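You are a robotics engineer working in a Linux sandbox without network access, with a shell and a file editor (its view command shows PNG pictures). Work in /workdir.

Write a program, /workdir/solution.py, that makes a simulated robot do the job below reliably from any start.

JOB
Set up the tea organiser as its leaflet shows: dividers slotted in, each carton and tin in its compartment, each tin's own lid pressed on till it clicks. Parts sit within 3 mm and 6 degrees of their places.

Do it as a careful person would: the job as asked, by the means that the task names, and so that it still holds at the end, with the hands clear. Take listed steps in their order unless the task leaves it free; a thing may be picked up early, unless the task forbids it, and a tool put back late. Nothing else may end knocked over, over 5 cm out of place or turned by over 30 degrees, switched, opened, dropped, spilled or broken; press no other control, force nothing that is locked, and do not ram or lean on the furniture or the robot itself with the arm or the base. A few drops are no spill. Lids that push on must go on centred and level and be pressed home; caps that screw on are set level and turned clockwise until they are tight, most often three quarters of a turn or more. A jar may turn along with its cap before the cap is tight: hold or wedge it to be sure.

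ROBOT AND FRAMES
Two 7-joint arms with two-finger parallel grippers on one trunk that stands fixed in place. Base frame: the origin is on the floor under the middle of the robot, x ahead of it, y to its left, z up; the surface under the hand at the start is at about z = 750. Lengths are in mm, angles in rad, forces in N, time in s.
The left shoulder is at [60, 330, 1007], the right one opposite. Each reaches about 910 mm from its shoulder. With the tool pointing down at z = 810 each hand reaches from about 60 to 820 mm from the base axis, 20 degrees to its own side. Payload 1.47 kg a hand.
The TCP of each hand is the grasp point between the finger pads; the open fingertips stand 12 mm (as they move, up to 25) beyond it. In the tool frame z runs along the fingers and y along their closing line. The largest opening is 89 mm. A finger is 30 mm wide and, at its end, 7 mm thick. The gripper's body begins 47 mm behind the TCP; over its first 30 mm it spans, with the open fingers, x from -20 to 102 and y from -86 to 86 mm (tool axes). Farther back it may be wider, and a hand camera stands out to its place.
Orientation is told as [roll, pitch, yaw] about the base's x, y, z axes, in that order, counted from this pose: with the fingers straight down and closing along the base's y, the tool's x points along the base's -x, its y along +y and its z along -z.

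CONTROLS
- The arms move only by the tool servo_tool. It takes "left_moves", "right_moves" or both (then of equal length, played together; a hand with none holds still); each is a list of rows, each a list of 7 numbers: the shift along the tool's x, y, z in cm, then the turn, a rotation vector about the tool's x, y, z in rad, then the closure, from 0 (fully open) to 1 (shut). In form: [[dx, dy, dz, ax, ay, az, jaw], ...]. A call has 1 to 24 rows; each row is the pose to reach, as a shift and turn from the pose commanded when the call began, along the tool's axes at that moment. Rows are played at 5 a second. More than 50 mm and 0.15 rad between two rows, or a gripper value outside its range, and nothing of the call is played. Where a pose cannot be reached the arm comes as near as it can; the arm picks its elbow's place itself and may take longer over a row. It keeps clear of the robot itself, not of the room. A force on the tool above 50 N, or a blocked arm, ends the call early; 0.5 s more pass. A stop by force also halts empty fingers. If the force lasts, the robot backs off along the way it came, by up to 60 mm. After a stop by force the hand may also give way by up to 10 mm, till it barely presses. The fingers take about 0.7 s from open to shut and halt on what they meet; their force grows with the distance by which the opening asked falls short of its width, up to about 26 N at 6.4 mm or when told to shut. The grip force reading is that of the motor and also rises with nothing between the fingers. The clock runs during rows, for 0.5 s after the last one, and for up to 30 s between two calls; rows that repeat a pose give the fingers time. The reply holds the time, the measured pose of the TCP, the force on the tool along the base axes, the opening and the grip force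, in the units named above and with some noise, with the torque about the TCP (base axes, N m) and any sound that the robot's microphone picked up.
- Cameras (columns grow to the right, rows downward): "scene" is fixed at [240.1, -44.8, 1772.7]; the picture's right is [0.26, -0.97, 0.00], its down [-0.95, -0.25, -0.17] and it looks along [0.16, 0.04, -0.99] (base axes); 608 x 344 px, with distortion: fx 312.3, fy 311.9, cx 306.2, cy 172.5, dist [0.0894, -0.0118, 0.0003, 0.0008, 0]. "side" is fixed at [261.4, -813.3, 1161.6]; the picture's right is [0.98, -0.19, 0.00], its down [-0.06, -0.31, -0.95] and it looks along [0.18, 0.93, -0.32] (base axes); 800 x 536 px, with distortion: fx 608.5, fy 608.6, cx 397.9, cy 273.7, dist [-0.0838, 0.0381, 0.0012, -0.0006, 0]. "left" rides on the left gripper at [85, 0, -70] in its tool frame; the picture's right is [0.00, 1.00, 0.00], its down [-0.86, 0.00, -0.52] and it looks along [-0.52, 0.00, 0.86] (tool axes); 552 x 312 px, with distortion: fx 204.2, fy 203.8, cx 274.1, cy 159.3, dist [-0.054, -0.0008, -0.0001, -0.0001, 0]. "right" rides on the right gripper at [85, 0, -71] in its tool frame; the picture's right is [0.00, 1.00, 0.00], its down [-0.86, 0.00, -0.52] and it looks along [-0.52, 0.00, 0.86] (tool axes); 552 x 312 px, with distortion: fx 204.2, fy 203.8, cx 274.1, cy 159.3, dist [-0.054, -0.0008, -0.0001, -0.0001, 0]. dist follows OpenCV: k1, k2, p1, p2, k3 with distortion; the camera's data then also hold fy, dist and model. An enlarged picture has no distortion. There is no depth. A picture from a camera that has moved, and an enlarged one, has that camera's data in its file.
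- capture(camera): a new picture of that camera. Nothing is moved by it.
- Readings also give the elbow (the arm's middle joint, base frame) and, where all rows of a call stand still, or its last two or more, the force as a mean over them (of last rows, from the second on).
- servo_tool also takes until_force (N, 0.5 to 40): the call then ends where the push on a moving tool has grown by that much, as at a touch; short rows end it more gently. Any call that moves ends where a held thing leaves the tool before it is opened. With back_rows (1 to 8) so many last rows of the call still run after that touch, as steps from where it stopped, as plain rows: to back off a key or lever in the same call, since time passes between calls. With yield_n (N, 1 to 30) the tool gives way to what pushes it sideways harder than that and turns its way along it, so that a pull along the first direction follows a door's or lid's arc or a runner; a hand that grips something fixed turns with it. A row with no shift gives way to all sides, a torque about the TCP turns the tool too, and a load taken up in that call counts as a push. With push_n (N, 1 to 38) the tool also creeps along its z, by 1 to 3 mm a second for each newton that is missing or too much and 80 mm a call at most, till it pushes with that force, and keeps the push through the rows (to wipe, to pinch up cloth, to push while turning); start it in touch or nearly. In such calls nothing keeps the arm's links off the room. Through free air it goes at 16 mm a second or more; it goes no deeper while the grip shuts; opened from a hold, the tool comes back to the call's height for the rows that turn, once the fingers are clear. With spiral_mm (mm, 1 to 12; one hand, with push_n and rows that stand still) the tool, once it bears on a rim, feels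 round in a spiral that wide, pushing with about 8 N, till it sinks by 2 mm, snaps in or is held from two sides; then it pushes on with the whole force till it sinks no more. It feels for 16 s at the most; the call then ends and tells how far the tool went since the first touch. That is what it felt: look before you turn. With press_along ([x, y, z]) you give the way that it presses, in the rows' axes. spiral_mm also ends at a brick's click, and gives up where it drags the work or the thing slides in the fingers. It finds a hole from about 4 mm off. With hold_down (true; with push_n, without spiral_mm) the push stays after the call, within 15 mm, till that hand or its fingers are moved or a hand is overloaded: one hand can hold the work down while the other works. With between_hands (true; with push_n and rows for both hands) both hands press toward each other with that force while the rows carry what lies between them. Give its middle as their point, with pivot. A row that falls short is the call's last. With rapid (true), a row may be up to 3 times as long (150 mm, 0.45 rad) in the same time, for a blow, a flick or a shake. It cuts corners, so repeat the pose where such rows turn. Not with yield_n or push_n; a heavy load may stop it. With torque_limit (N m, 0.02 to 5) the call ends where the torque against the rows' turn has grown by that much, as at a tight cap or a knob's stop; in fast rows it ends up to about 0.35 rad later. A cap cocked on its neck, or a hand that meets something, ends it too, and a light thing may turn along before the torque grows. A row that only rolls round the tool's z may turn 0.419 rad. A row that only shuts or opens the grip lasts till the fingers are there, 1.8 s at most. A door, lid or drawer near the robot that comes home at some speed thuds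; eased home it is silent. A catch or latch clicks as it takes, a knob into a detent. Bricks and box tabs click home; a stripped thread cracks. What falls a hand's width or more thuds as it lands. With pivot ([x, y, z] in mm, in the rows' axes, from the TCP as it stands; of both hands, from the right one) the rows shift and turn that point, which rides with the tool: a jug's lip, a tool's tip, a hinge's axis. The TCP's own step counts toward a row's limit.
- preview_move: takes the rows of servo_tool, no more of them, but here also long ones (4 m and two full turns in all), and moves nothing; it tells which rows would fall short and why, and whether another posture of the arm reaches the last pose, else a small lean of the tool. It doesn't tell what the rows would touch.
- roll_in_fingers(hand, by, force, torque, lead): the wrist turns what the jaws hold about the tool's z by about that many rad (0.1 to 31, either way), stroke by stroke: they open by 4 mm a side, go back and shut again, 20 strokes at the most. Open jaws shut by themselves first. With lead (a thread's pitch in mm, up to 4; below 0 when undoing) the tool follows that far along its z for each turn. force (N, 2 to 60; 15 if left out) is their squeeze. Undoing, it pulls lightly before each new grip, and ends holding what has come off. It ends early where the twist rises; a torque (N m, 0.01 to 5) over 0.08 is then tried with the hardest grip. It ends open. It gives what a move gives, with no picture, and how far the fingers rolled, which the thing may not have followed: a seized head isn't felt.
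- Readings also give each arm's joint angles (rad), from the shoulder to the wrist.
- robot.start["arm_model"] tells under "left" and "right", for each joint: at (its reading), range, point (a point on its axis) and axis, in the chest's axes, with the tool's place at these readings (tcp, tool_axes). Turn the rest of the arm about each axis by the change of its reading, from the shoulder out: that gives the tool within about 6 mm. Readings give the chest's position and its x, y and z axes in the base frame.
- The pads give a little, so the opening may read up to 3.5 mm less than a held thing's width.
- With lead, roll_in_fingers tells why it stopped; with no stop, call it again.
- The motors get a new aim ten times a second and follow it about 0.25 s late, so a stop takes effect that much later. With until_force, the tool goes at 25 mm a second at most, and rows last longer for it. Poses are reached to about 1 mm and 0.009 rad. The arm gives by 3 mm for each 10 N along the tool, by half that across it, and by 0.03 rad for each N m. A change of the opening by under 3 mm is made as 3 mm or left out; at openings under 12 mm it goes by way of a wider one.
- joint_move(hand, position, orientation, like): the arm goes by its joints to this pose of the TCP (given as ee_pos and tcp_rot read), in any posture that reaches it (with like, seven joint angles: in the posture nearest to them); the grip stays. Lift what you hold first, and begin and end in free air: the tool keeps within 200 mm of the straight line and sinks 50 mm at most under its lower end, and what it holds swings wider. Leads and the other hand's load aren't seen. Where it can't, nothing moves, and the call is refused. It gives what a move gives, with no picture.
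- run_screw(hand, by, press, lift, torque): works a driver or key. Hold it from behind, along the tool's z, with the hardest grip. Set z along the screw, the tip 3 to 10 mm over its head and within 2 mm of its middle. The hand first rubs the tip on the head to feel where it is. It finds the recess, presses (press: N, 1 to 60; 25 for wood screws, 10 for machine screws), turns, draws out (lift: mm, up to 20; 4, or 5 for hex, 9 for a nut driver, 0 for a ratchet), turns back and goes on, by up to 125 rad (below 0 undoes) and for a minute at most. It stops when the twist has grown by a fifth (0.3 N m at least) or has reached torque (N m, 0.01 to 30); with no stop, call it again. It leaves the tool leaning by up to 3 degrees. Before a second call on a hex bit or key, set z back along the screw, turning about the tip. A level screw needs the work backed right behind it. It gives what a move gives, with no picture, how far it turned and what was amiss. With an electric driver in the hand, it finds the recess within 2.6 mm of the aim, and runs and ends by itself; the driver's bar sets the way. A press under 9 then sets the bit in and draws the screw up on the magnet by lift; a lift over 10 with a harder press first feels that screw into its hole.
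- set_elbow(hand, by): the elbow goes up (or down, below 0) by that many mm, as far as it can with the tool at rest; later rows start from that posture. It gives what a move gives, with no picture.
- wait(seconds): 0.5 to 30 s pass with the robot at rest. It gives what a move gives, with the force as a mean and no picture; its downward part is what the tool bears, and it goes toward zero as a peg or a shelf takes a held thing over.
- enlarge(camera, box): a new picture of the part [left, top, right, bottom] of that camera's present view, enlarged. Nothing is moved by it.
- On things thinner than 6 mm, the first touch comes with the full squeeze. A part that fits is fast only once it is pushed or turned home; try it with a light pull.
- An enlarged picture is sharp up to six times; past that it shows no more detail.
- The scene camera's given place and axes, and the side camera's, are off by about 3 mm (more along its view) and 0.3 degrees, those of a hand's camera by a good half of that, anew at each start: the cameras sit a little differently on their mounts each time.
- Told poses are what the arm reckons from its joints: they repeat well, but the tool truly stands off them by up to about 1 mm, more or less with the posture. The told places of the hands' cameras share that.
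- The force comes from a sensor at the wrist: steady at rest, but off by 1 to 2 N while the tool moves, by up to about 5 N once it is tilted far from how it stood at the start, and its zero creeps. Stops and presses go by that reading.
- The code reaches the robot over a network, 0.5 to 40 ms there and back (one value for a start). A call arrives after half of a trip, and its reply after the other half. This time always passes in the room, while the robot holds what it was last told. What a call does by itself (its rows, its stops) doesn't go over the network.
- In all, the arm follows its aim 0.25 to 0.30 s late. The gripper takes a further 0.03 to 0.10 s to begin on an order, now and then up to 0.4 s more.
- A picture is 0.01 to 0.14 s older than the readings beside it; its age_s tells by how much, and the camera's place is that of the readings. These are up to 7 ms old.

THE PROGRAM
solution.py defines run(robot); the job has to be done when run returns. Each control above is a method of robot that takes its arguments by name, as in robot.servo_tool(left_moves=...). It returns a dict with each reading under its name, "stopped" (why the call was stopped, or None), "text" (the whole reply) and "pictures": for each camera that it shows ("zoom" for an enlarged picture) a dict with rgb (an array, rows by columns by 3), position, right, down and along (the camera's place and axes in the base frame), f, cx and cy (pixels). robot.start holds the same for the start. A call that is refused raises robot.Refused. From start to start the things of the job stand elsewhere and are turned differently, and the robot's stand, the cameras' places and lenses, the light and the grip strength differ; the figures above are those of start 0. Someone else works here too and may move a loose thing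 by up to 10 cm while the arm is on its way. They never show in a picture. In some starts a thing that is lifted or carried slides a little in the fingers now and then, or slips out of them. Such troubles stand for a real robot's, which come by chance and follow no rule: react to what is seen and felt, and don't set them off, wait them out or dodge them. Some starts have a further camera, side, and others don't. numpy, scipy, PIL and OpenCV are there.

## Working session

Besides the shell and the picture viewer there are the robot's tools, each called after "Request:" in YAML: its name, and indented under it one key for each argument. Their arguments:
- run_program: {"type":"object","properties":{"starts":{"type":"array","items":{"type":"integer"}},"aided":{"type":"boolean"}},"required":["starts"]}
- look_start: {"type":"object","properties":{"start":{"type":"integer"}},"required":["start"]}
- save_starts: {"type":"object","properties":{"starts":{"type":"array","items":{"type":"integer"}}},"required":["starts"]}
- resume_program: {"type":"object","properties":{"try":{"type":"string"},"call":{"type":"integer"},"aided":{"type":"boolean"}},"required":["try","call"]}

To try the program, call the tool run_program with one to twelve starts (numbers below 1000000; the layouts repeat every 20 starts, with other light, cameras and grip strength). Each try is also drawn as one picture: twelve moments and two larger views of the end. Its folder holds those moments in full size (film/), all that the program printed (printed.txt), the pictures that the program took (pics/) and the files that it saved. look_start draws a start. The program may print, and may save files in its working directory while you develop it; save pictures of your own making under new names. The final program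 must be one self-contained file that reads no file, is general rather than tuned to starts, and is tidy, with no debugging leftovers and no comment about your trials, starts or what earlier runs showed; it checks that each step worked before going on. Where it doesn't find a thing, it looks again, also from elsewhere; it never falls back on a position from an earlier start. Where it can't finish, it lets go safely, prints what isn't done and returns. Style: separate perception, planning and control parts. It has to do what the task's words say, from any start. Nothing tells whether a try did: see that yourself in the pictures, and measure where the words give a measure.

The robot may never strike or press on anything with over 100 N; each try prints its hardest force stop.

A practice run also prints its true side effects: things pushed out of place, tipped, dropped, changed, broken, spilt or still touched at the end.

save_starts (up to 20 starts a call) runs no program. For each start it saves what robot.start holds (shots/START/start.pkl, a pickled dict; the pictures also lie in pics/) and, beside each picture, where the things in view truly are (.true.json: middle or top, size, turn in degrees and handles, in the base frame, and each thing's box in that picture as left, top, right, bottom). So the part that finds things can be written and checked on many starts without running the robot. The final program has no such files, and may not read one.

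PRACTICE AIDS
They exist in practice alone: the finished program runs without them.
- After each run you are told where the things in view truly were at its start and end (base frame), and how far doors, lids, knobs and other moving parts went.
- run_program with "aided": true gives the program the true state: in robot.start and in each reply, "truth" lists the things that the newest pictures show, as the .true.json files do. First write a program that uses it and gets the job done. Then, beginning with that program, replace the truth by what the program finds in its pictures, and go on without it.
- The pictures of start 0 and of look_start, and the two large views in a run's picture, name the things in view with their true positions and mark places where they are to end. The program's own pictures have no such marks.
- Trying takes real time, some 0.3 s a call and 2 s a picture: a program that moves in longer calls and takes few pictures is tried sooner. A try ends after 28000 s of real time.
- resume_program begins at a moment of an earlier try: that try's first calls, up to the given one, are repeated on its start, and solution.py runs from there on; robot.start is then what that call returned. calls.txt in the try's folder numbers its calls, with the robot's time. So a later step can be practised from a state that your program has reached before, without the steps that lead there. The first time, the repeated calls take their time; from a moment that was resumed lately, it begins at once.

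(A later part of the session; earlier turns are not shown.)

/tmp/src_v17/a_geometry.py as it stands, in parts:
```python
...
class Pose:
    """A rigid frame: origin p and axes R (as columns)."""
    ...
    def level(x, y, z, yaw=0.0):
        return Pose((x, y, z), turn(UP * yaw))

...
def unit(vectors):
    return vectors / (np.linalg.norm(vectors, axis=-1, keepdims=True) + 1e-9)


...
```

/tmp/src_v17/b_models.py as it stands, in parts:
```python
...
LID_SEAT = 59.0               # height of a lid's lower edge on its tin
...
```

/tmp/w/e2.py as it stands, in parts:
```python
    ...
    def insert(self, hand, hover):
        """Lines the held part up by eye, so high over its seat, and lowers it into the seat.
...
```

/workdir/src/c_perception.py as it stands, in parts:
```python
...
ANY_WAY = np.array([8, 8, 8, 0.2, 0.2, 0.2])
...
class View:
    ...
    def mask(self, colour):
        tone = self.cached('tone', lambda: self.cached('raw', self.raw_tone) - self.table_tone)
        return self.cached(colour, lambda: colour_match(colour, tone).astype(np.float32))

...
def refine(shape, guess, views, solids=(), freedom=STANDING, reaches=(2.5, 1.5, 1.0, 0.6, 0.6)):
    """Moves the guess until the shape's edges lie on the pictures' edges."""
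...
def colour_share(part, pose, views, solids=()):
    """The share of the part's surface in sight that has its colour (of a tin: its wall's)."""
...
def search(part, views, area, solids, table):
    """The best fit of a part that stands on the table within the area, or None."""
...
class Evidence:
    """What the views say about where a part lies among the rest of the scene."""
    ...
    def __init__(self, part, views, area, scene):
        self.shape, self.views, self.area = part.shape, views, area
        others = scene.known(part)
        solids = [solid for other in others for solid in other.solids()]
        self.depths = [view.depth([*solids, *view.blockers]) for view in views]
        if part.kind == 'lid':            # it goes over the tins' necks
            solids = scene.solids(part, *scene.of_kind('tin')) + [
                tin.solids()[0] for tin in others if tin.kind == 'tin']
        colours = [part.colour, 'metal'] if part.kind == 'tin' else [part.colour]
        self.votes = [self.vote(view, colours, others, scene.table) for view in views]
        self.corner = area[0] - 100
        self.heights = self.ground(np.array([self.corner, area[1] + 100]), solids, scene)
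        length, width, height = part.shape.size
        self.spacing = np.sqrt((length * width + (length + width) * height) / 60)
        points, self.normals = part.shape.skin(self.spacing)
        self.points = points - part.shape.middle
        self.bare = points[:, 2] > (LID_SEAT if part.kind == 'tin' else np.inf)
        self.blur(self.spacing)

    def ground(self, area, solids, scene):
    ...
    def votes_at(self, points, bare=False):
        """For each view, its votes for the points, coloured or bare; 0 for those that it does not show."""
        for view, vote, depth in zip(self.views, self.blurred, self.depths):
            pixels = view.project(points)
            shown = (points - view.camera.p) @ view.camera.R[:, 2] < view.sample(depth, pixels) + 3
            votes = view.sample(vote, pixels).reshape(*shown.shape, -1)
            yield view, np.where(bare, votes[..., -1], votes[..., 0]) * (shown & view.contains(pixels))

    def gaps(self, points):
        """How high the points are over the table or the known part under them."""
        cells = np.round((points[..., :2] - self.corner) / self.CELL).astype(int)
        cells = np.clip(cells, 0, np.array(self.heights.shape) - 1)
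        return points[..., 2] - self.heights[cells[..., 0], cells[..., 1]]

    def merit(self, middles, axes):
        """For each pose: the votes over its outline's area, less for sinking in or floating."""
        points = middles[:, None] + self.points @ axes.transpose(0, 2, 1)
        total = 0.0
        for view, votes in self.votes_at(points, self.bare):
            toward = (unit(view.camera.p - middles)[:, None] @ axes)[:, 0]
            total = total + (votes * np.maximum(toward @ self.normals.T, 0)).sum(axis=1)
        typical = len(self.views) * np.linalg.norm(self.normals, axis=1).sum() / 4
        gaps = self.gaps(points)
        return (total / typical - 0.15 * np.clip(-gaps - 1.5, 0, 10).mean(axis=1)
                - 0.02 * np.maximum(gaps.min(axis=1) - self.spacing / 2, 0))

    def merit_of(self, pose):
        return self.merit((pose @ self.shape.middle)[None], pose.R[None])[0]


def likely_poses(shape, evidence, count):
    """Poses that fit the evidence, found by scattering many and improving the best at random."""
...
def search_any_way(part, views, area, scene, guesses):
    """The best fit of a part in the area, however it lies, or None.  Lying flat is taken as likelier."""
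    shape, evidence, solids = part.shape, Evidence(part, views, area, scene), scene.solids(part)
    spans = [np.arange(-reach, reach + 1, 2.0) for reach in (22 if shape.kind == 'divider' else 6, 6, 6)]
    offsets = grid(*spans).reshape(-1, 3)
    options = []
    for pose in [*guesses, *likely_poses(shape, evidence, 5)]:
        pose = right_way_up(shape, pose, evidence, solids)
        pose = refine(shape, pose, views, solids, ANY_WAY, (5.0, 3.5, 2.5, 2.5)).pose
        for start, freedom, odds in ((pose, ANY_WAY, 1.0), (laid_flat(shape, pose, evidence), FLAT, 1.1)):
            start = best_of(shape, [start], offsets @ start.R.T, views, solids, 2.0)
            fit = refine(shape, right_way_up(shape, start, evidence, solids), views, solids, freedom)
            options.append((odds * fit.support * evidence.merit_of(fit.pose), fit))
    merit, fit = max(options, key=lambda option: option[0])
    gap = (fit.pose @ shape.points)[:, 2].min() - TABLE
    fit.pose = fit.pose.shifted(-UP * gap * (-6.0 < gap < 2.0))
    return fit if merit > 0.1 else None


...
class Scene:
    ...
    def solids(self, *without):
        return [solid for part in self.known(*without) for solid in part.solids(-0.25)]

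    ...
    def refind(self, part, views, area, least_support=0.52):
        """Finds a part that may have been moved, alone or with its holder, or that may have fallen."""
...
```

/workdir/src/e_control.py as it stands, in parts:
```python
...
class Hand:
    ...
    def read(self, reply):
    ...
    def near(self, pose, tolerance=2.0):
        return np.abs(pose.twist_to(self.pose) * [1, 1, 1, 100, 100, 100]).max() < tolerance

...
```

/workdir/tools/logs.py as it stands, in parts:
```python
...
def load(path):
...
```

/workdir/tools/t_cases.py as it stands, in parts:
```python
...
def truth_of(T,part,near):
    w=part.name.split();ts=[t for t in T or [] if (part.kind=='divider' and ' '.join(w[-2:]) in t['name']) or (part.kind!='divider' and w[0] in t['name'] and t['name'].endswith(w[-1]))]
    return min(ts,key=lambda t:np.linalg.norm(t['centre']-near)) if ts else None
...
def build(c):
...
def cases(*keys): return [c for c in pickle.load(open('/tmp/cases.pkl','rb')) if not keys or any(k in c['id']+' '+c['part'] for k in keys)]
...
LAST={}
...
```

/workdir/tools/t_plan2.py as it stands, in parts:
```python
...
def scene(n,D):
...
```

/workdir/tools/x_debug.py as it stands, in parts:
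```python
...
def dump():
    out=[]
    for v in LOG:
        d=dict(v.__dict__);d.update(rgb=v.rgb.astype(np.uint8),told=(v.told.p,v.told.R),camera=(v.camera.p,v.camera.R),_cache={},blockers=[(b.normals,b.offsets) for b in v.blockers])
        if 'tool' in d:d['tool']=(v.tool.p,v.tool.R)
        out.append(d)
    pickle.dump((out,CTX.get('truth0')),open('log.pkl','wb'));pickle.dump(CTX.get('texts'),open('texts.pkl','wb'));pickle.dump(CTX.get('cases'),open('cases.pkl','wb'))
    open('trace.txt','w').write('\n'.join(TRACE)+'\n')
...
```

```bash
cd /workdir && cat tools/x_debug.py | head -150; cat tools/t_cases.py; ls runs/080_start137/pics | grep png | sed -n 60,85p | tr '\n' ' '
```

```text
import pickle, traceback, sys, time as _time
np.set_printoptions(precision=2,suppress=True,linewidth=200)
LOG=[];TRACE=[];CTX={'n':0}
def tr(*a): TRACE.append('%d t%.0f '%(CTX['n'],CTX.get('clock',0))+' '.join(str(x) for x in a))
def ps(p): return None if p is None else '(%.1f %.1f %.1f|%.1f t%.1f)'%(*p.p,np.degrees(p.yaw),np.degrees(np.arccos(np.clip(p.R[2,2],-1,1))))
def fmt(x):
    if isinstance(x,Pose): return ps(x)
    if isinstance(x,Part): return x.name+str(ps(x.pose))
    if isinstance(x,Fit): return 'fit%s s%.2f n%d'%(ps(x.pose),x.support,x.count)
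    if isinstance(x,Plan): return 'plan %s w%.0f gap %.1f grip%s dir%s'%('RL'[x.arm.side>0],x.width,x.gap,ps(x.grip),x.grip.R[:,2])
    if isinstance(x,Hand): return x.name
    if isinstance(x,(float,np.floating)): return '%.2f'%x
    if isinstance(x,tuple): return ' '.join(fmt(y) for y in x)
    if isinstance(x,(bool,np.bool_,str,int,type(None),np.ndarray)): return str(x)
    return ''
def spy(owner,name):
    f=owner[name] if isinstance(owner,dict) else getattr(owner,name)
    def g(*a,**k):
        try: r=f(*a,**k)
        except Setback as e: tr(name,*[fmt(x) for x in a if isinstance(x,(Part,Hand))],'SETBACK',e);raise
        tr(name,*[fmt(x) for x in a if isinstance(x,(Part,Hand))],'->',fmt(r));return r
    if isinstance(owner,dict): owner[name]=g
    else: setattr(owner,name,staticmethod(g) if isinstance(vars(owner)[name],staticmethod) else g)
class Proxy:
    def __init__(s,r): s.r=r;s.start=r.start;s.Refused=r.Refused
    def __getattr__(s,n):
        def g(**k):
            fake=n=='servo_tool' and CTX.get('drop') and CTX['drop'](k)
            try: r=getattr(s.r,n)(**k)
            except s.Refused as e: tr('SETBACK refused',n,k.get('position'),str(e)[:200]);raise
            if fake: r['stopped']='(harness) the held thing left the tool'
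            CTX['n']+=1;CTX['clock']=r.get('clock',0);CTX['truth']=r.get('truth',CTX.get('truth'))
            if n=='wait': tr('   wait',*[r[h+k] for h in('left','right') for k in('_contact_force','_moment')])
            if n in('servo_tool','joint_move'):
                h=k.get('hand') or ('left' if 'left_moves' in k else 'right');t=r['text'];i=t.lower().find('heard')
                tr('  ',n[0],h[0],len(k.get(h+'_moves',[])),{a:b for a,b in k.items() if a[-5:]!='moves' and n[0]=='s'} or '',r[h+'_ee_pos'],r[h+'_tcp_rot'],'w',r[h+'_grip_width'],'F',r[h+'_contact_force'],r[h+'_moment'],'q',np.round(r[h+'_joint angles'],1)[[0,1,2,6]],'OUT' if 'out of reach' in t else '',(r['stopped'] or '')[:110],t[i:i+90].split('\n')[0] if i>=0 else '')
                CTX.setdefault('texts',{})[CTX['n']]=t
            return r
        return g
_View=View.__init__
def _vi(s,*a,**k):
    _View(s,*a,**k);s.call=CTX['n'];s.hand=None;s.tag='';LOG.append(s)
    if len(LOG)>12: LOG[-12]._cache={}
    if len(LOG)>45: LOG[-45].rgb=LOG[-45].rgb.astype(np.uint8);LOG[-45]._cache={}
View.__init__=_vi
_look=Hand.look
def _lk(s,*a,**k):
    v=_look(s,*a,**k);v.hand=s.name;v.tool=s.pose;v.tag=sys._getframe(1).f_code.co_name;v.truth=CTX.get('truth');v.load=s.load and (s.load.p,s.load.R);return v
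Hand.look=_lk
def dump():
    out=[]
    for v in LOG:
        d=dict(v.__dict__);d.update(rgb=v.rgb.astype(np.uint8),told=(v.told.p,v.told.R),camera=(v.camera.p,v.camera.R),_cache={},blockers=[(b.normals,b.offsets) for b in v.blockers])
        if 'tool' in d:d['tool']=(v.tool.p,v.tool.R)
        out.append(d)
    pickle.dump((out,CTX.get('truth0')),open('log.pkl','wb'));pickle.dump(CTX.get('texts'),open('texts.pkl','wb'));pickle.dump(CTX.get('cases'),open('cases.pkl','wb'))
    open('trace.txt','w').write('\n'.join(TRACE)+'\n')
for n in ('sight','find','find_front'): spy(Scene,n)
spy(Hand,'lift_free')
for n in [k for k in vars(Job) if k[0]!='_' and k not in('hand_for','hand_of','other','hand_near','loaded_hand','overview','seat_pose','sighted_seat_pose','next_move','measure_load','finish','work')]: spy(Job,n)
for n in ('locate_held','calibrate','read_label','plan_move','plan_rescue','plan_set_down','plan_handover'): spy(globals(),n)
_steer=Hand.steer
def _st(hand,misfit,*a):
    def m():
        e=misfit();tr('   misfit',e*[1,1,1,1e3,1e3,1e3]);return e
    return _steer(hand,m,*a)
Hand.steer=_st
_nm=Job.next_move
def nm(s,part):
    try: return _nm(s,part)
    except Setback as e: tr('MOVE FAILED',part.name,e);raise
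Job.next_move=nm
_rf=Scene.refind
def rf(s,part,views,area,**k):
    pk=lambda p:p and (p.p,p.R)
    case=dict(calls=[v.call for v in views],part=part.name,area=area,poses={q.name:pk(q.pose) for q in s.parts},holders={q.name:q.holder and q.holder.name for q in s.parts},table=(s.table.normals,s.table.offsets),clutter=s.clutter,truth=CTX.get('truth'))
    t0=_time.process_time();r=_rf(s,part,views,area,**k);c=part.pose@part.shape.middle;t=truth_of(part,c)
    tr('REFIND',fmt(part),r,'in',part.holder and part.holder.name,'%.0fs'%(_time.process_time()-t0),*(['err',(c-t['centre']).round(1),'true',t['centre'],t.get('yaw'),t.get('tilt')] if t else []))
    case['found']=pk(part.pose) if r else None;CTX.setdefault('cases',[]).append(case);return r
Scene.refind=rf
def truth_of(part,near):
    words=part.name.split();ts=[t for t in CTX.get('truth') or [] if (part.kind=='divider' and ' '.join(words[-2:]) in t['name']) or (part.kind!='divider' and words[0] in t['name'] and t['name'].endswith(words[-1]))]
    return min(ts,key=lambda t:np.linalg.norm(t['centre']-near)) if ts else None
_ml=Job.measure_load
def ml(hand):
    part=hand.part;before=hand.load;r=_ml(hand);c=hand.pose@hand.load@part.shape.middle;t=truth_of(part,c)
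    tr('   LOAD',part.name,'change',(before.twist_to(hand.load)*[1,1,1,57,57,57]).round(1),*(['err',(c-t['centre']).round(1),'tilt',t['tilt'],round(np.degrees((hand.pose@hand.load).tilt),1)] if t else []));return r
Job.measure_load=staticmethod(ml)
def grade(T):
    o=[t for t in T if t['name']=='tea organiser'][0];O=Pose.level(*o['centre'][:2],0,np.radians(o['yaw'])).inverse();out=[];worst=[0,0]
    want={'long divider':(0,0,774,0,180),'short divider':(32.5,0,774,90,180),'sugar carton':(-65,32.5,800,0,90),'stirrer carton':(0,32.5,812,0,90),'sweetener carton':(65,32.5,790,0,90)}
    for c,x in(('red',-65),('green',0),('blue',65)): want[c+' tea tin']=(x,-32.5,789,0,360);want[c+' tin lid']=(x,-32.5,819,0,1e-6)
    for t in T:
        if t['name'] in want:
            *p,yaw,per=want[t['name']];q=O@t['centre']
            if t['name'][:5]=='short': q[0]=abs(q[0])
            d=np.linalg.norm(q-p);a=max(abs(wrap(t['yaw']-o['yaw']-yaw,per)),t['tilt']);worst=np.maximum(worst,(d,a));out.append(t['name'])
            if d>2.2 or a>3.5 or abs(q-p)[2]>1.1: print('OFF',t['name'],(q-p).round(1),a)
    print('GRADE n',len(out),'worst %.1f mm %.0f deg'%tuple(worst))
_ck=Job.check
def ck(s,hand,part):
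    _ck(s,hand,part);T=CTX.get('truth') or [];o=[t for t in T if t['name']=='tea organiser'];t=truth_of(part,part.pose.p)
    if o and t:
        O=Pose.level(*o[0]['centre'][:2],0,np.radians(o[0]['yaw'])).inverse();m=(s.scene.organiser.pose.inverse()@part.pose).p[:2]
        pl=(s.scene.organiser.pose.inverse()@part.home.pose@part.place).p[:2]
        tr('CHECK',part.name,part.kind,'seen',(m-pl).round(1),'true',((O@t['centre'])[:2]-pl).round(1),'doubt',part.doubted)
Job.check=ck
_run=run
def run(robot):
    CTX['truth0']=robot.start.get('truth');t=_time.time()
    try:
        _run(Proxy(robot))
        if CTX['truth0']: grade(robot.capture(camera='scene')['truth'])
    except Exception: print(traceback.format_exc()[-400:])
    finally: dump();print(*[x[:130].replace('MOVE FAILED ','') for x in TRACE if 'FAILED' in x][:5],sep='\n');print('calls',CTX['n'],'setbacks',sum('FAILED' in x for x in TRACE),'real %.0f'%(_time.time()-t))
import sys,time,glob;sys.path.insert(0,'/workdir/tools')
from t_any import *
def truth_of(T,part,near):
    w=part.name.split();ts=[t for t in T or [] if (part.kind=='divider' and ' '.join(w[-2:]) in t['name']) or (part.kind!='divider' and w[0] in t['name'] and t['name'].endswith(w[-1]))]
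    return min(ts,key=lambda t:np.linalg.norm(t['centre']-near)) if ts else None
def collect():
    out=[]
    for f in sorted(glob.glob('/workdir/runs/*/cases.pkl')):
        cs=pickle.load(open(f,'rb'))
        if not cs: continue
        L,_=pickle.load(open(f.replace('cases','log'),'rb'))
        for c in cs:
            if c['part'] in('organiser','stand') or not c['truth']: continue
            c['views']=[d for d in L if d['call'] in c['calls'] and d['tag'] in('look_around','overview')];c['id']=f.split('/')[-2]+':%d'%max(c['calls']);out.append(c)
    pickle.dump(out,open('/tmp/cases.pkl','wb'));print(len(out))
def build(c):
    S=Scene();V=[]
    for p in S.parts: p.pose=c['poses'][p.name] and Pose(*c['poses'][p.name])
    by={p.name:p for p in S.parts}
    for p in S.parts: p.holder=by.get(c['holders'][p.name])
    S.table=Solid(*c['table']);S.clutter=c['clutter']
    for d in c['views']:
        v=View.__new__(View);v.__dict__.update(d);v._cache={};v.told=Pose(*d['told']);v.camera=Pose(*d['camera']);v.rgb=d['rgb'].astype(np.float32);v.blockers=[Solid(*b) for b in d['blockers']];V.append(v)
    return S,by[c['part']],V
def solve(c):
    S,p,V=build(c);t0=time.time()
    pose=search_any_way(p,V,c['area'],S,[p.pose,p.home.pose@p.place]);pose=pose and pose.pose
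    m=(pose or p.pose)@p.shape.middle;t=truth_of(c['truth'],p,m)
    inside=t and ((np.array(t['centre'][:2])>c['area'][0]-15)&(np.array(t['centre'][:2])<c['area'][1]+15)).all()
    if pose is None: return pose,not inside,'%s %s NONE inside=%s'%(c['id'],p.name,inside)
    if t is None: return pose,False,'%s %s no truth, found %s'%(c['id'],p.name,m.round(0))
    e=m-t['centre'];tilt=np.degrees(np.arccos(np.clip(pose.R[2,2],-1,1)))
    return pose,np.linalg.norm(e)<2.5 and abs(tilt-t['tilt'])<4,'%s %s err %s tilt %.0f/%d top %.0f yaw %d %.0fs'%(c['id'],p.name,e.round(1),tilt,t['tilt'],np.degrees(np.arctan2(pose.R[1,2],pose.R[0,2])),t['yaw'],time.time()-t0)
def cases(*keys): return [c for c in pickle.load(open('/tmp/cases.pkl','rb')) if not keys or any(k in c['id']+' '+c['part'] for k in keys)]
import c_perception as CP
LAST={}
_ei=CP.Evidence.__init__
def ei(s,*a): _ei(s,*a);LAST['e']=s;LAST['solids']=a[3].solids(a[0])
CP.Evidence.__init__=ei
def one(c):
    pose,ok,s=solve(c);e=LAST['e']
    if pose is None: return ok,s
    f=refine(e.shape,pose,e.views,LAST['solids'],ANY_WAY,(0.6,0.6));return ok,s+' SUP %.2f n %d MER %.2f nv %d'%(f.support,f.count,e.merit_of(pose),len(e.views))
if __name__=='__main__':
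    if sys.argv[1:]==['collect']: collect();sys.exit()
    from multiprocessing import Pool
    allp='-a' in sys.argv;cs=cases(*[a for a in sys.argv[1:] if a!='-a']);R=Pool(2).map(one,cs,1)
    for ok,s in R:
        if allp or not ok: print('  ' if ok else 'XX',s)
    print(sum(ok for ok,_ in R),'of',len(R))
203_zoom.png 204_zoom.png 207_zoom.png 209_zoom.png 212_zoom.png 215_zoom.png 219_zoom.png 226_zoom.png 227_zoom.png 229_zoom.png 230_zoom.png 236_zoom.png 237_zoom.png 239_zoom.png 243_zoom.png 247_zoom.png 249_zoom.png 251_zoom.png 254_zoom.png 256_right.png 258_right.png 261_left.png 264_left.png 268_zoom.png 270_zoom.png 272_zoom.png 
```

```bash
cd /workdir && cat tools/t_any.py | head -30; cat > /tmp/c137.py <<'EOF'
import sys;sys.path.insert(0,'/workdir/tools')
from t_cases import *
f='/workdir/runs/080_start137/cases.pkl'
cs=pickle.load(open(f,'rb'));L,_=pickle.load(open(f.replace('cases','log'),'rb'))
c=cs[0];c['views']=[d for d in L if d['call'] in c['calls']];c['id']='137'
pickle.dump(c,open('/tmp/c137.pkl','wb'))
S,p,V=build(c)
print(c['part'],c['area'],len(V))
true=Pose.level(348,143,750,np.radians(3))
E=CP.Evidence(p,V,c['area'],S)
print('merit of true',E.merit_of(true),'gaps',E.gaps(true@p.shape.points).min())
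print('support',refine(p.shape,true,V,S.solids(p),ANY_WAY).support,'colour',colour_share(p,true,V,S.solids(p)))
print('search',(lambda f:f and (f.pose.p,f.support))(search(p,V,c['area'],S.solids(p),S.table)))
rows=[]
for v,vote in zip(V,E.votes):
    rows.append(np.hstack([v.rgb.astype(np.uint8),np.dstack([(v.mask('white')*255).astype(np.uint8)]*3),np.dstack([((vote[...,0].clip(-1,1)+1)*127).astype(np.uint8)]*3)]))
from PIL import Image
Image.fromarray(np.vstack(rows)).save('/tmp/c137.png')
cl=c['clutter'];near=cl[np.linalg.norm(cl[:,:2]-(348,143),axis=1)<70];print(len(near),near.min(axis=0) if len(near) else '',near.max(axis=0) if len(near) else '')
EOF
python3 /tmp/c137.py
```

```text
import sys,time;sys.path.insert(0,'/workdir/tools')
from logs import *
def scene_from_truth(T,skip=None):
    """parts at their true (level) poses"""
    S=Scene();out=[]
    for t in T:
        n=t['name']
        if t is skip: continue
        if n=='tea organiser': p=S.organiser
        elif n=='divider stand': p=S.stand
        elif n=='long divider': p=S.of_kind('divider')[0]
        elif n=='short divider': p=[q for q in S.of_kind('divider')[1:] if q.pose is None][0]
        else:
            c=[q for q in S.parts[5:] if q.name.split()[0] in n and n.endswith(q.kind)]
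            if not c: continue
            p=c[0]
        p.pose=tpose(t)
    return S
def show(views,shape,pose,solids=(),half=120):
    ims=[]
    for v in views:
        c=v.project(pose@shape.middle);r=int(half*v.pixels_per_mm(pose.p));sc=230/r
        im=img(v,sc);_,px,_=visible_edges(v,shape,pose,solids);dots(im,px,sc,r=0.8)
        im=cv2.copyMakeBorder(im,500,500,500,500,0);x,y=(c*sc+500).astype(int);ims.append(im[y-170:y+170,x-230:x+230])
    return ims
if __name__=='__main__':
    ims=[]
    for d,calls in (('022_start9',(86,88)),('022_start12',(115,117))):
        V,T=load(f'runs/{d}/log.pkl');vs=[v for v in V if v.call in calls]
        Tn=vs[-1].truth
sugar carton [[276.476 -37.866]
 [536.476 222.134]] 3
merit of true -0.018335619858187668 gaps 0.0
support 0.8587962962962963 colour 0.9994000208180087
search (array([348.204, 143.635, 750.018]), np.float64(0.8287037037037037))
0  
```

View /tmp/c137.png

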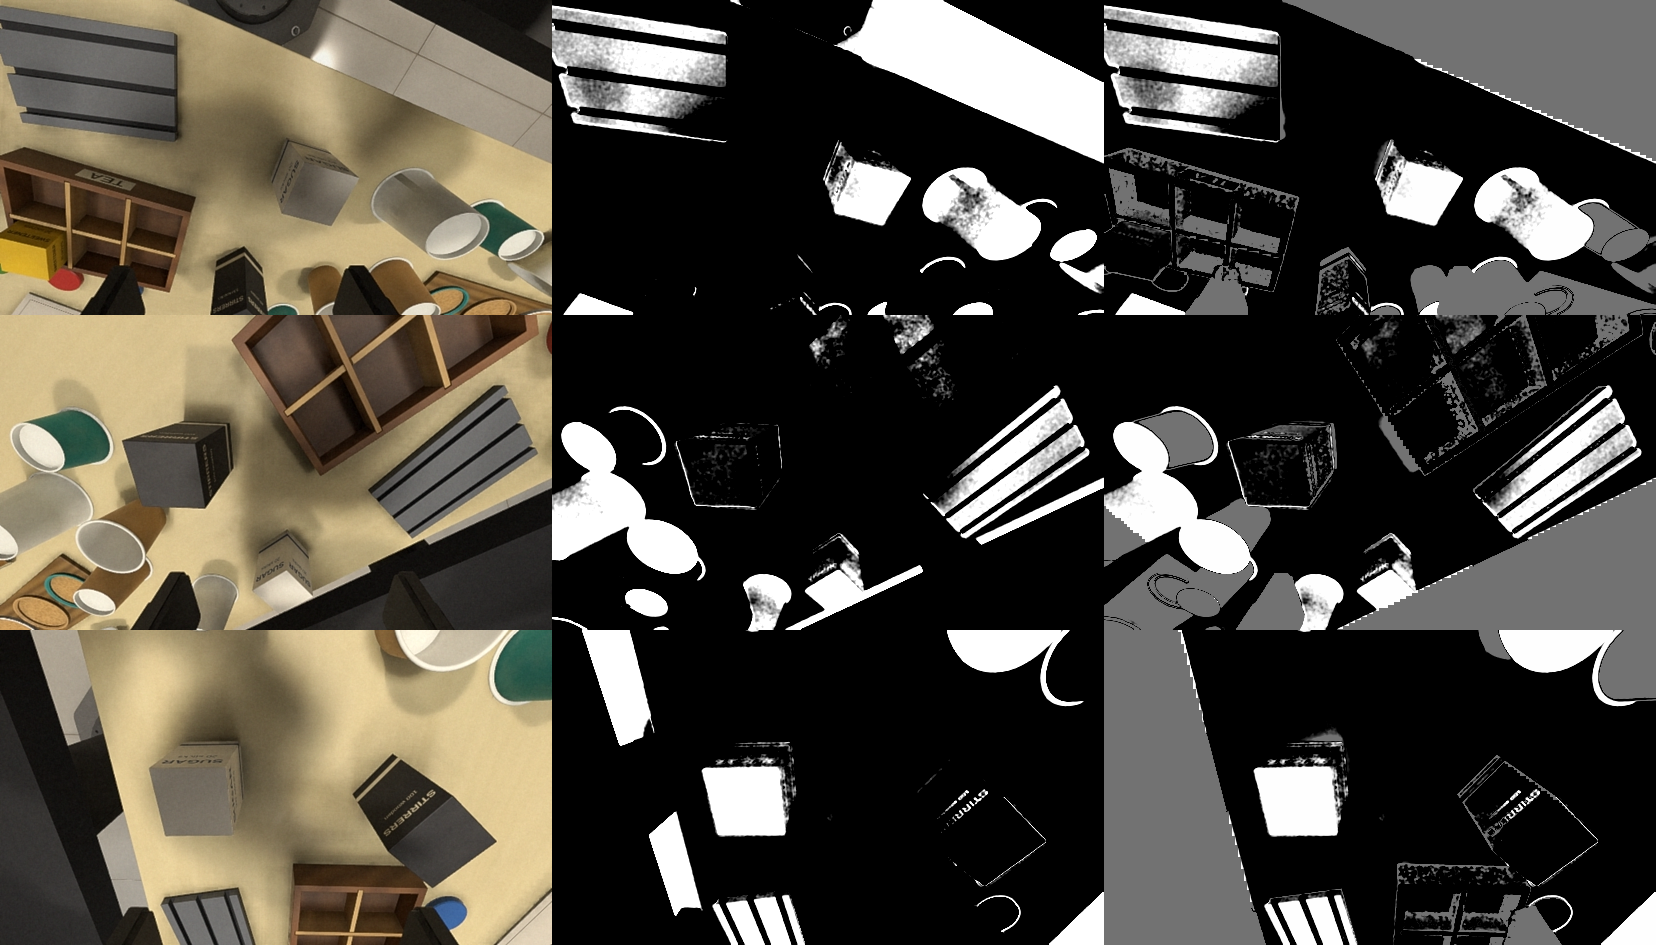

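```bash
cd /workdir && ls -la /tmp/cases.pkl; ls runs/*/cases.pkl | wc -l; cat > /tmp/cinfo.py <<'EOF'
import sys;sys.path.insert(0,'/workdir/tools')
from t_cases import *
cs=cases()
from collections import Counter
print(len(cs),Counter(c['part'] for c in cs))
print([ (c['id'],len(c['views'])) for c in cs if 'sugar' in c['part']])
EOF
python3 /tmp/cinfo.py; df -h /tmp /workdir | cat; sed -n 1,400p src/b_models.py | grep -n "def skin" -A22
```

```text
-rw-r--r-- 1 agent agent 373847141 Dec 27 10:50 /tmp/cases.pkl
113
229 Counter({'sugar carton': 46, 'green tin': 43, 'red tin': 24, 'blue lid': 23, 'stirrer carton': 17, 'sweetener carton': 17, 'red lid': 17, 'right short divider': 10, 'long divider': 10, 'blue tin': 8, 'left short divider': 7, 'green lid': 7})
[('024_start0:345', 3), ('024_start0:362', 3), ('024_start0:392', 3), ('024_start1:300', 3), ('024_start1:320', 3), ('024_start2:403', 3), ('024_start2:433', 3), ('026_start0:196', 3), ('026_start0:216', 3), ('026_start1:253', 3), ('026_start2:209', 3), ('026_start2:227', 3), ('026_start2:246', 3), ('026_start4:200', 3), ('026_start4:213', 3), ('026_start4:226', 3), ('027_start1:192', 3), ('029_start21:169', 3), ('029_start30:169', 3), ('029_start30:176', 3), ('029_start30:183', 3), ('029_start30:190', 3), ('029_start30:197', 3), ('029_start30:204', 3), ('029_start30:211', 3), ('029_start30:218', 3), ('029_start30:225', 3), ('029_start30:232', 3), ('029_start30:239', 3), ('029_start37:186', 3), ('029_start37:199', 3), ('029_start37:212', 3), ('030_start32:177', 3), ('032_start35:181', 3), ('032_start35:192', 7), ('032_start35:199', 3), ('032_start35:216', 3), ('032_start35:231', 3), ('032_start35:246', 3), ('032_start35:261', 3), ('032_start35:276', 3), ('032_start35:291', 3), ('032_start35:307', 3), ('032_start35:323',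 3), ('032_start35:339', 3), ('032_start35:356', 3)]
Filesystem      Size  Used Avail Use% Mounted on
/dev/vda        252G   20G   62G  25% /
/dev/vda        252G   20G   62G  25% /
56:    def skin(self, spacing):
57-        """Points all over the part's hull, and their normals scaled by the area that each stands for."""
58-        size = np.array(self.size)
59-        counts = np.maximum(np.round(size / spacing), 1)
60-        points, normals = [], []
61-        for axis, side in product(range(3), (-1, 1)):
62-            spans = [(np.arange(count) + 0.5) / count - 0.5 for count in counts]
63-            spans[axis] = [side / 2]
64-            face = grid(*spans).reshape(-1, 3) * size
65-            points.append(face)
66-            area = size.prod() / size[axis] / len(face)
67-            normals.append(np.tile(side * area * np.eye(3)[axis], (len(face), 1)))
68-        points, normals = np.vstack(points), np.vstack(normals)
69-        if not self.symmetry:
70-            outward = unit(points[:, :2])
71-            points[:, :2] = outward * abs(points[:, :2]).max(axis=1, keepdims=True)
72-            normals[:, :2] = outward * abs(normals[:, :2]).max(axis=1, keepdims=True)
73-        return points + self.middle, normals
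74-
75-    def corners(self, margin=0.0):
76-        length, width, height = self.size
77-        return np.vstack([rectangle(length / 2 + margin, width / 2 + margin, z) for z in (0, height)])
78-
```

```bash
cd /workdir && cp -r src /tmp/src_v18 && cat > tools/t_white.py <<'EOF'
import sys;sys.path.insert(0,'/workdir/tools')
from t_cases import *
def collect2():
    out=[]
    for f in sorted(glob.glob('/workdir/runs/*/cases.pkl')):
        cs=pickle.load(open(f,'rb'))
        cs=[c for c in cs or [] if c['part']=='sugar carton' and c['truth']]
        if not cs: continue
        L,_=pickle.load(open(f.replace('cases','log'),'rb'))
        for c in cs[:5]:
            c['views']=[d for d in L if d['call'] in c['calls'] and d['tag'] in('look_around','overview')];c['id']=f.split('/')[-2]+':%d'%max(c['calls']);out.append(c)
    pickle.dump(out,open('/tmp/white.pkl','wb'));print(len(out))
def one2(c):
    S,p,V=build(c);t0=time.time();before=p.pose
    ok=S.refind(p,V,c['area'],least_support=0.0 if len(V)>3 else 0.52)
    m=p.pose@p.shape.middle;t=truth_of(c['truth'],p,m)
    inside=t and ((np.array(t['centre'][:2])>c['area'][0]-15)&(np.array(t['centre'][:2])<c['area'][1]+15)).all()
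    if not ok: return not inside,'%s %s nv %d NONE inside=%s'%(c['id'],p.name,len(V),inside)
    if t is None: return False,'%s %s no truth, found %s'%(c['id'],p.name,m.round(0))
    e=m-t['centre'];tilt=np.degrees(np.arccos(np.clip(p.pose.R[2,2],-1,1)));E=LAST.get('e')
    return np.linalg.norm(e)<(2.5 if len(V)==3 else 15) and abs(tilt-t['tilt'])<4,'%s %s nv %d err %s tilt %.0f/%d mer %.2f %.0fs'%(c['id'],p.name,len(V),e.round(1),tilt,t['tilt'],E.merit_of(p.pose) if E else 9,time.time()-t0)
if __name__=='__main__':
    if sys.argv[1:]==['collect']: collect2();sys.exit()
    from multiprocessing import Pool
    cs=[c for c in pickle.load(open(sys.argv[1],'rb')) if not sys.argv[2:] or any(k in c['id']+' '+c['part'] for k in sys.argv[2:])]
    R=Pool(2).map(one2,cs,1)
    for ok,s in R: print('  ' if ok else 'XX',s)
    print(sum(ok for ok,_ in R),'of',len(R))
EOF
python3 tools/t_white.py collect && OMP_NUM_THREADS=1 timeout 560 python3 tools/t_white.py /tmp/white.pkl > /tmp/white_base.txt; cat /tmp/white_base.txt
```

```text
41
   024_start0:345 sugar carton nv 3 err [-0.4 -1.  -0.3] tilt 59/59 mer 0.89 6s
   024_start0:362 sugar carton nv 3 err [-0.2 -0.4  0. ] tilt 90/90 mer 0.81 8s
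   024_start0:392 sugar carton nv 3 err [-0.5 -0.6  0. ] tilt 0/0 mer 0.69 6s
   024_start1:300 sugar carton nv 3 err [-0.8 -0.3  0.4] tilt 60/60 mer 0.96 6s
   024_start1:320 sugar carton nv 3 err [ 0.3 -1.   0. ] tilt 0/0 mer 0.69 6s
   024_start2:403 sugar carton nv 3 err [-0.5 -0.3  0. ] tilt 90/90 mer 0.83 6s
   024_start2:433 sugar carton nv 3 err [-0.4 -0.6  0. ] tilt 0/0 mer 0.61 6s
   026_start0:196 sugar carton nv 3 err [-0.9 -0.4 -0.5] tilt 61/61 mer 0.96 6s
   026_start0:216 sugar carton nv 3 err [-0.2 -0.6  0. ] tilt 0/0 mer 0.73 6s
   026_start1:253 sugar carton nv 3 err [-0.2 -0.9  0.5] tilt 0/0 mer 0.80 6s
   026_start2:209 sugar carton nv 3 err [-0.6 -0.4  0. ] tilt 90/90 mer 0.73 6s
   026_start2:227 sugar carton nv 3 err [-0.4 -0.2  0. ] tilt 90/90 mer 0.85 6s
   026_start2:246 sugar carton nv 3 err [ 0.2 -0.4  0. ] tilt 0/0 mer 0.69 7s
   026_start4:200 sugar carton nv 3 err [-0.1 -0.8  0.1] tilt 0/0 mer 0.53 6s
   026_start4:213 sugar carton nv 3 err [ 0.5 -0.6 -0.3] tilt 0/0 mer 0.56 6s
   026_start4:226 sugar carton nv 3 err [ 0.2 -0.8  0.1] tilt 0/0 mer 0.55 6s
   027_start1:192 sugar carton nv 3 err [ 0.3 -0.6  0. ] tilt 0/0 mer 0.58 6s
   029_start21:169 sugar carton nv 3 err [ 0.2 -0.1  0. ] tilt 0/0 mer 0.61 6s
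XX 029_start30:169 sugar carton nv 3 NONE inside=True
   029_start30:176 sugar carton nv 3 err [-0.1 -0.5  0. ] tilt 0/0 mer 0.71 6s
   029_start30:183 sugar carton nv 3 err [ 0.2 -0.2  0. ] tilt 0/0 mer 0.67 7s
XX 029_start30:190 sugar carton nv 3 NONE inside=True
   029_start30:197 sugar carton nv 3 err [-0.1 -0.6  0. ] tilt 0/0 mer 0.66 6s
   029_start37:186 sugar carton nv 3 err [-0.2 -0.2  0. ] tilt 0/0 mer 0.35 6s
   029_start37:199 sugar carton nv 3 err [-0.3  0.   0. ] tilt 0/0 mer 0.38 6s
   029_start37:212 sugar carton nv 3 err [-0.2 -0.1  0. ] tilt 0/0 mer 0.39 6s
   030_start32:177 sugar carton nv 3 err [-0.6 -0.7  0. ] tilt 0/0 mer 0.68 6s
   032_start35:181 sugar carton nv 3 NONE inside=False
XX 032_start35:192 sugar carton nv 7 err [-122.9  142.7    4.9] tilt 9/0 mer 0.29 17s
XX 032_start35:199 sugar carton nv 3 NONE inside=True
XX 032_start35:216 sugar carton nv 3 NONE inside=True
XX 032_start35:231 sugar carton nv 3 NONE inside=True
   035_start3:233 sugar carton nv 3 err [-0.5  0.4  0. ] tilt 0/0 mer 0.62 6s
   040_start58:221 sugar carton nv 3 err [0.9 0.2 0. ] tilt 0/0 mer 0.63 6s
   041_start63:229 sugar carton nv 3 err [ 0.  -0.2  0. ] tilt 0/0 mer 0.43 6s
   041_start66:225 sugar carton nv 3 err [-0.   0.2  0. ] tilt 0/0 mer 0.66 6s
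XX 080_start137:219 sugar carton nv 3 NONE inside=True
XX 080_start137:230 sugar carton nv 7 err [ -5.4 149.3   0. ] tilt 0/0 mer 0.45 17s
XX 080_start137:237 sugar carton nv 3 NONE inside=True
XX 080_start137:248 sugar carton nv 7 err [ -5.1 147.1   0. ] tilt 0/0 mer 0.52 17s
   080_start137:255 sugar carton nv 3 NONE inside=False
31 of 41
```

```bash
cd /workdir && python3 - <<'EOF'
import re
p='src/c_perception.py';s=open(p).read()
s=s.replace("""        self.bare = points[:, 2] > (LID_SEAT if part.kind == 'tin' else np.inf)
""","""        self.bare = points[:, 2] > (LID_SEAT if part.kind == 'tin' else np.inf)
        self.takes_tint = part.colour == 'white'
""")
s=s.replace("""        \"\"\"For each pose: the votes over its outline's area, less for sinking in or floating.\"\"\"
        points = middles[:, None] + self.points @ axes.transpose(0, 2, 1)
        total = 0.0
        for view, votes in self.votes_at(points, self.bare):
            toward = (unit(view.camera.p - middles)[:, None] @ axes)[:, 0]
            total = total + (votes * np.maximum(toward @ self.normals.T, 0)).sum(axis=1)
""","""        \"\"\"For each pose: the votes over its outline's area, less for sinking in or floating.
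        White walls take on the table's tint, so that this tells little against them.\"\"\"
        points = middles[:, None] + self.points @ axes.transpose(0, 2, 1)
        least = np.where(self.takes_tint & (axes[:, 2] @ unit(self.normals).T < 0.7), -0.2, -1.0)
        total = 0.0
        for view, votes in self.votes_at(points, self.bare):
            toward = (unit(view.camera.p - middles)[:, None] @ axes)[:, 0]
            total = total + (np.maximum(votes, least) * np.maximum(toward @ self.normals.T, 0)).sum(axis=1)
""")
s=s.replace("""    options = []
    for pose in [*guesses, *likely_poses(shape, evidence, 5)]:
""","""    if part.kind != 'divider' and (standing := search(part, views, area, solids, scene.table)):
        guesses = [*guesses, standing.pose]
    options = []
    for pose in [*guesses, *likely_poses(shape, evidence, 5)]:
""")
open(p,'w').write(s)
EOF
OMP_NUM_THREADS=1 timeout 570 python3 tools/t_white.py /tmp/white.pkl > /tmp/white_new.txt; cat /tmp/white_new.txt
```

```text
   024_start0:345 sugar carton nv 3 err [-0.4 -1.  -0.3] tilt 59/59 mer 0.89 7s
   024_start0:362 sugar carton nv 3 err [-0.2 -0.4  0. ] tilt 90/90 mer 0.82 10s
   024_start0:392 sugar carton nv 3 err [-0.3 -0.6  0. ] tilt 0/0 mer 0.70 7s
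   024_start1:300 sugar carton nv 3 err [-0.7 -0.3  0.4] tilt 60/60 mer 0.96 6s
   024_start1:320 sugar carton nv 3 err [ 0.3 -1.   0. ] tilt 0/0 mer 0.70 7s
   024_start2:403 sugar carton nv 3 err [-0.5 -0.3  0. ] tilt 90/90 mer 0.83 8s
   024_start2:433 sugar carton nv 3 err [-0.4 -0.6  0. ] tilt 0/0 mer 0.62 7s
   026_start0:196 sugar carton nv 3 err [-0.9 -0.4 -0.6] tilt 61/61 mer 0.96 7s
   026_start0:216 sugar carton nv 3 err [-0.2 -0.6  0. ] tilt 0/0 mer 0.73 7s
   026_start1:253 sugar carton nv 3 err [-0.2 -0.9  0.5] tilt 0/0 mer 0.80 7s
   026_start2:209 sugar carton nv 3 err [-0.6 -0.4  0. ] tilt 90/90 mer 0.75 8s
   026_start2:227 sugar carton nv 3 err [-0.4 -0.2  0. ] tilt 90/90 mer 0.87 9s
   026_start2:246 sugar carton nv 3 err [ 0.2 -0.4  0. ] tilt 0/0 mer 0.69 8s
   026_start4:200 sugar carton nv 3 err [-0.1 -0.8  0.1] tilt 0/0 mer 0.54 8s
   026_start4:213 sugar carton nv 3 err [ 0.5 -0.6 -0.3] tilt 0/0 mer 0.58 8s
   026_start4:226 sugar carton nv 3 err [ 0.2 -0.8  0.1] tilt 0/0 mer 0.57 7s
   027_start1:192 sugar carton nv 3 err [ 0.3 -0.6  0. ] tilt 0/0 mer 0.63 7s
   029_start21:169 sugar carton nv 3 err [ 0.2 -0.1  0. ] tilt 0/0 mer 0.64 7s
   029_start30:169 sugar carton nv 3 err [-0.  -0.3  0. ] tilt 0/0 mer 0.74 7s
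   029_start30:176 sugar carton nv 3 err [-0.1 -0.5  0. ] tilt 0/0 mer 0.71 7s
   029_start30:183 sugar carton nv 3 err [ 0.2 -0.2  0. ] tilt 0/0 mer 0.67 7s
   029_start30:190 sugar carton nv 3 err [-0.1 -0.7  0. ] tilt 0/0 mer 0.65 7s
   029_start30:197 sugar carton nv 3 err [-0.1 -0.6  0. ] tilt 0/0 mer 0.66 7s
   029_start37:186 sugar carton nv 3 err [-0.2 -0.2  0. ] tilt 0/0 mer 0.42 7s
   029_start37:199 sugar carton nv 3 err [-0.3  0.   0. ] tilt 0/0 mer 0.44 7s
   029_start37:212 sugar carton nv 3 err [-0.2 -0.1  0. ] tilt 0/0 mer 0.46 7s
   030_start32:177 sugar carton nv 3 err [-0.6 -0.7  0. ] tilt 0/0 mer 0.69 7s
   032_start35:181 sugar carton nv 3 NONE inside=False
   032_start35:192 sugar carton nv 7 err [-0.2  0.1  0. ] tilt 0/0 mer 0.28 19s
XX 032_start35:199 sugar carton nv 3 NONE inside=True
   032_start35:216 sugar carton nv 3 err [-0.6 -0.6  0. ] tilt 0/0 mer 0.40 8s
   032_start35:231 sugar carton nv 3 err [-0.7 -0.4  0. ] tilt 0/0 mer 0.43 8s
   035_start3:233 sugar carton nv 3 err [-0.5  0.4  0. ] tilt 0/0 mer 0.62 7s
   040_start58:221 sugar carton nv 3 err [0.9 0.2 0. ] tilt 0/0 mer 0.63 9s
   041_start63:229 sugar carton nv 3 err [ 0.  -0.2  0. ] tilt 0/0 mer 0.51 9s
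   041_start66:225 sugar carton nv 3 err [-0.   0.2  0. ] tilt 0/0 mer 0.68 8s
   080_start137:219 sugar carton nv 3 err [0.2 0.7 0. ] tilt 0/0 mer 0.34 8s
   080_start137:230 sugar carton nv 7 err [0.2 0.5 0. ] tilt 0/0 mer 0.34 25s
XX 080_start137:237 sugar carton nv 3 NONE inside=True
   080_start137:248 sugar carton nv 7 err [ 0.2 -0.   0. ] tilt 0/0 mer 0.29 27s
   080_start137:255 sugar carton nv 3 NONE inside=False
39 of 41
```

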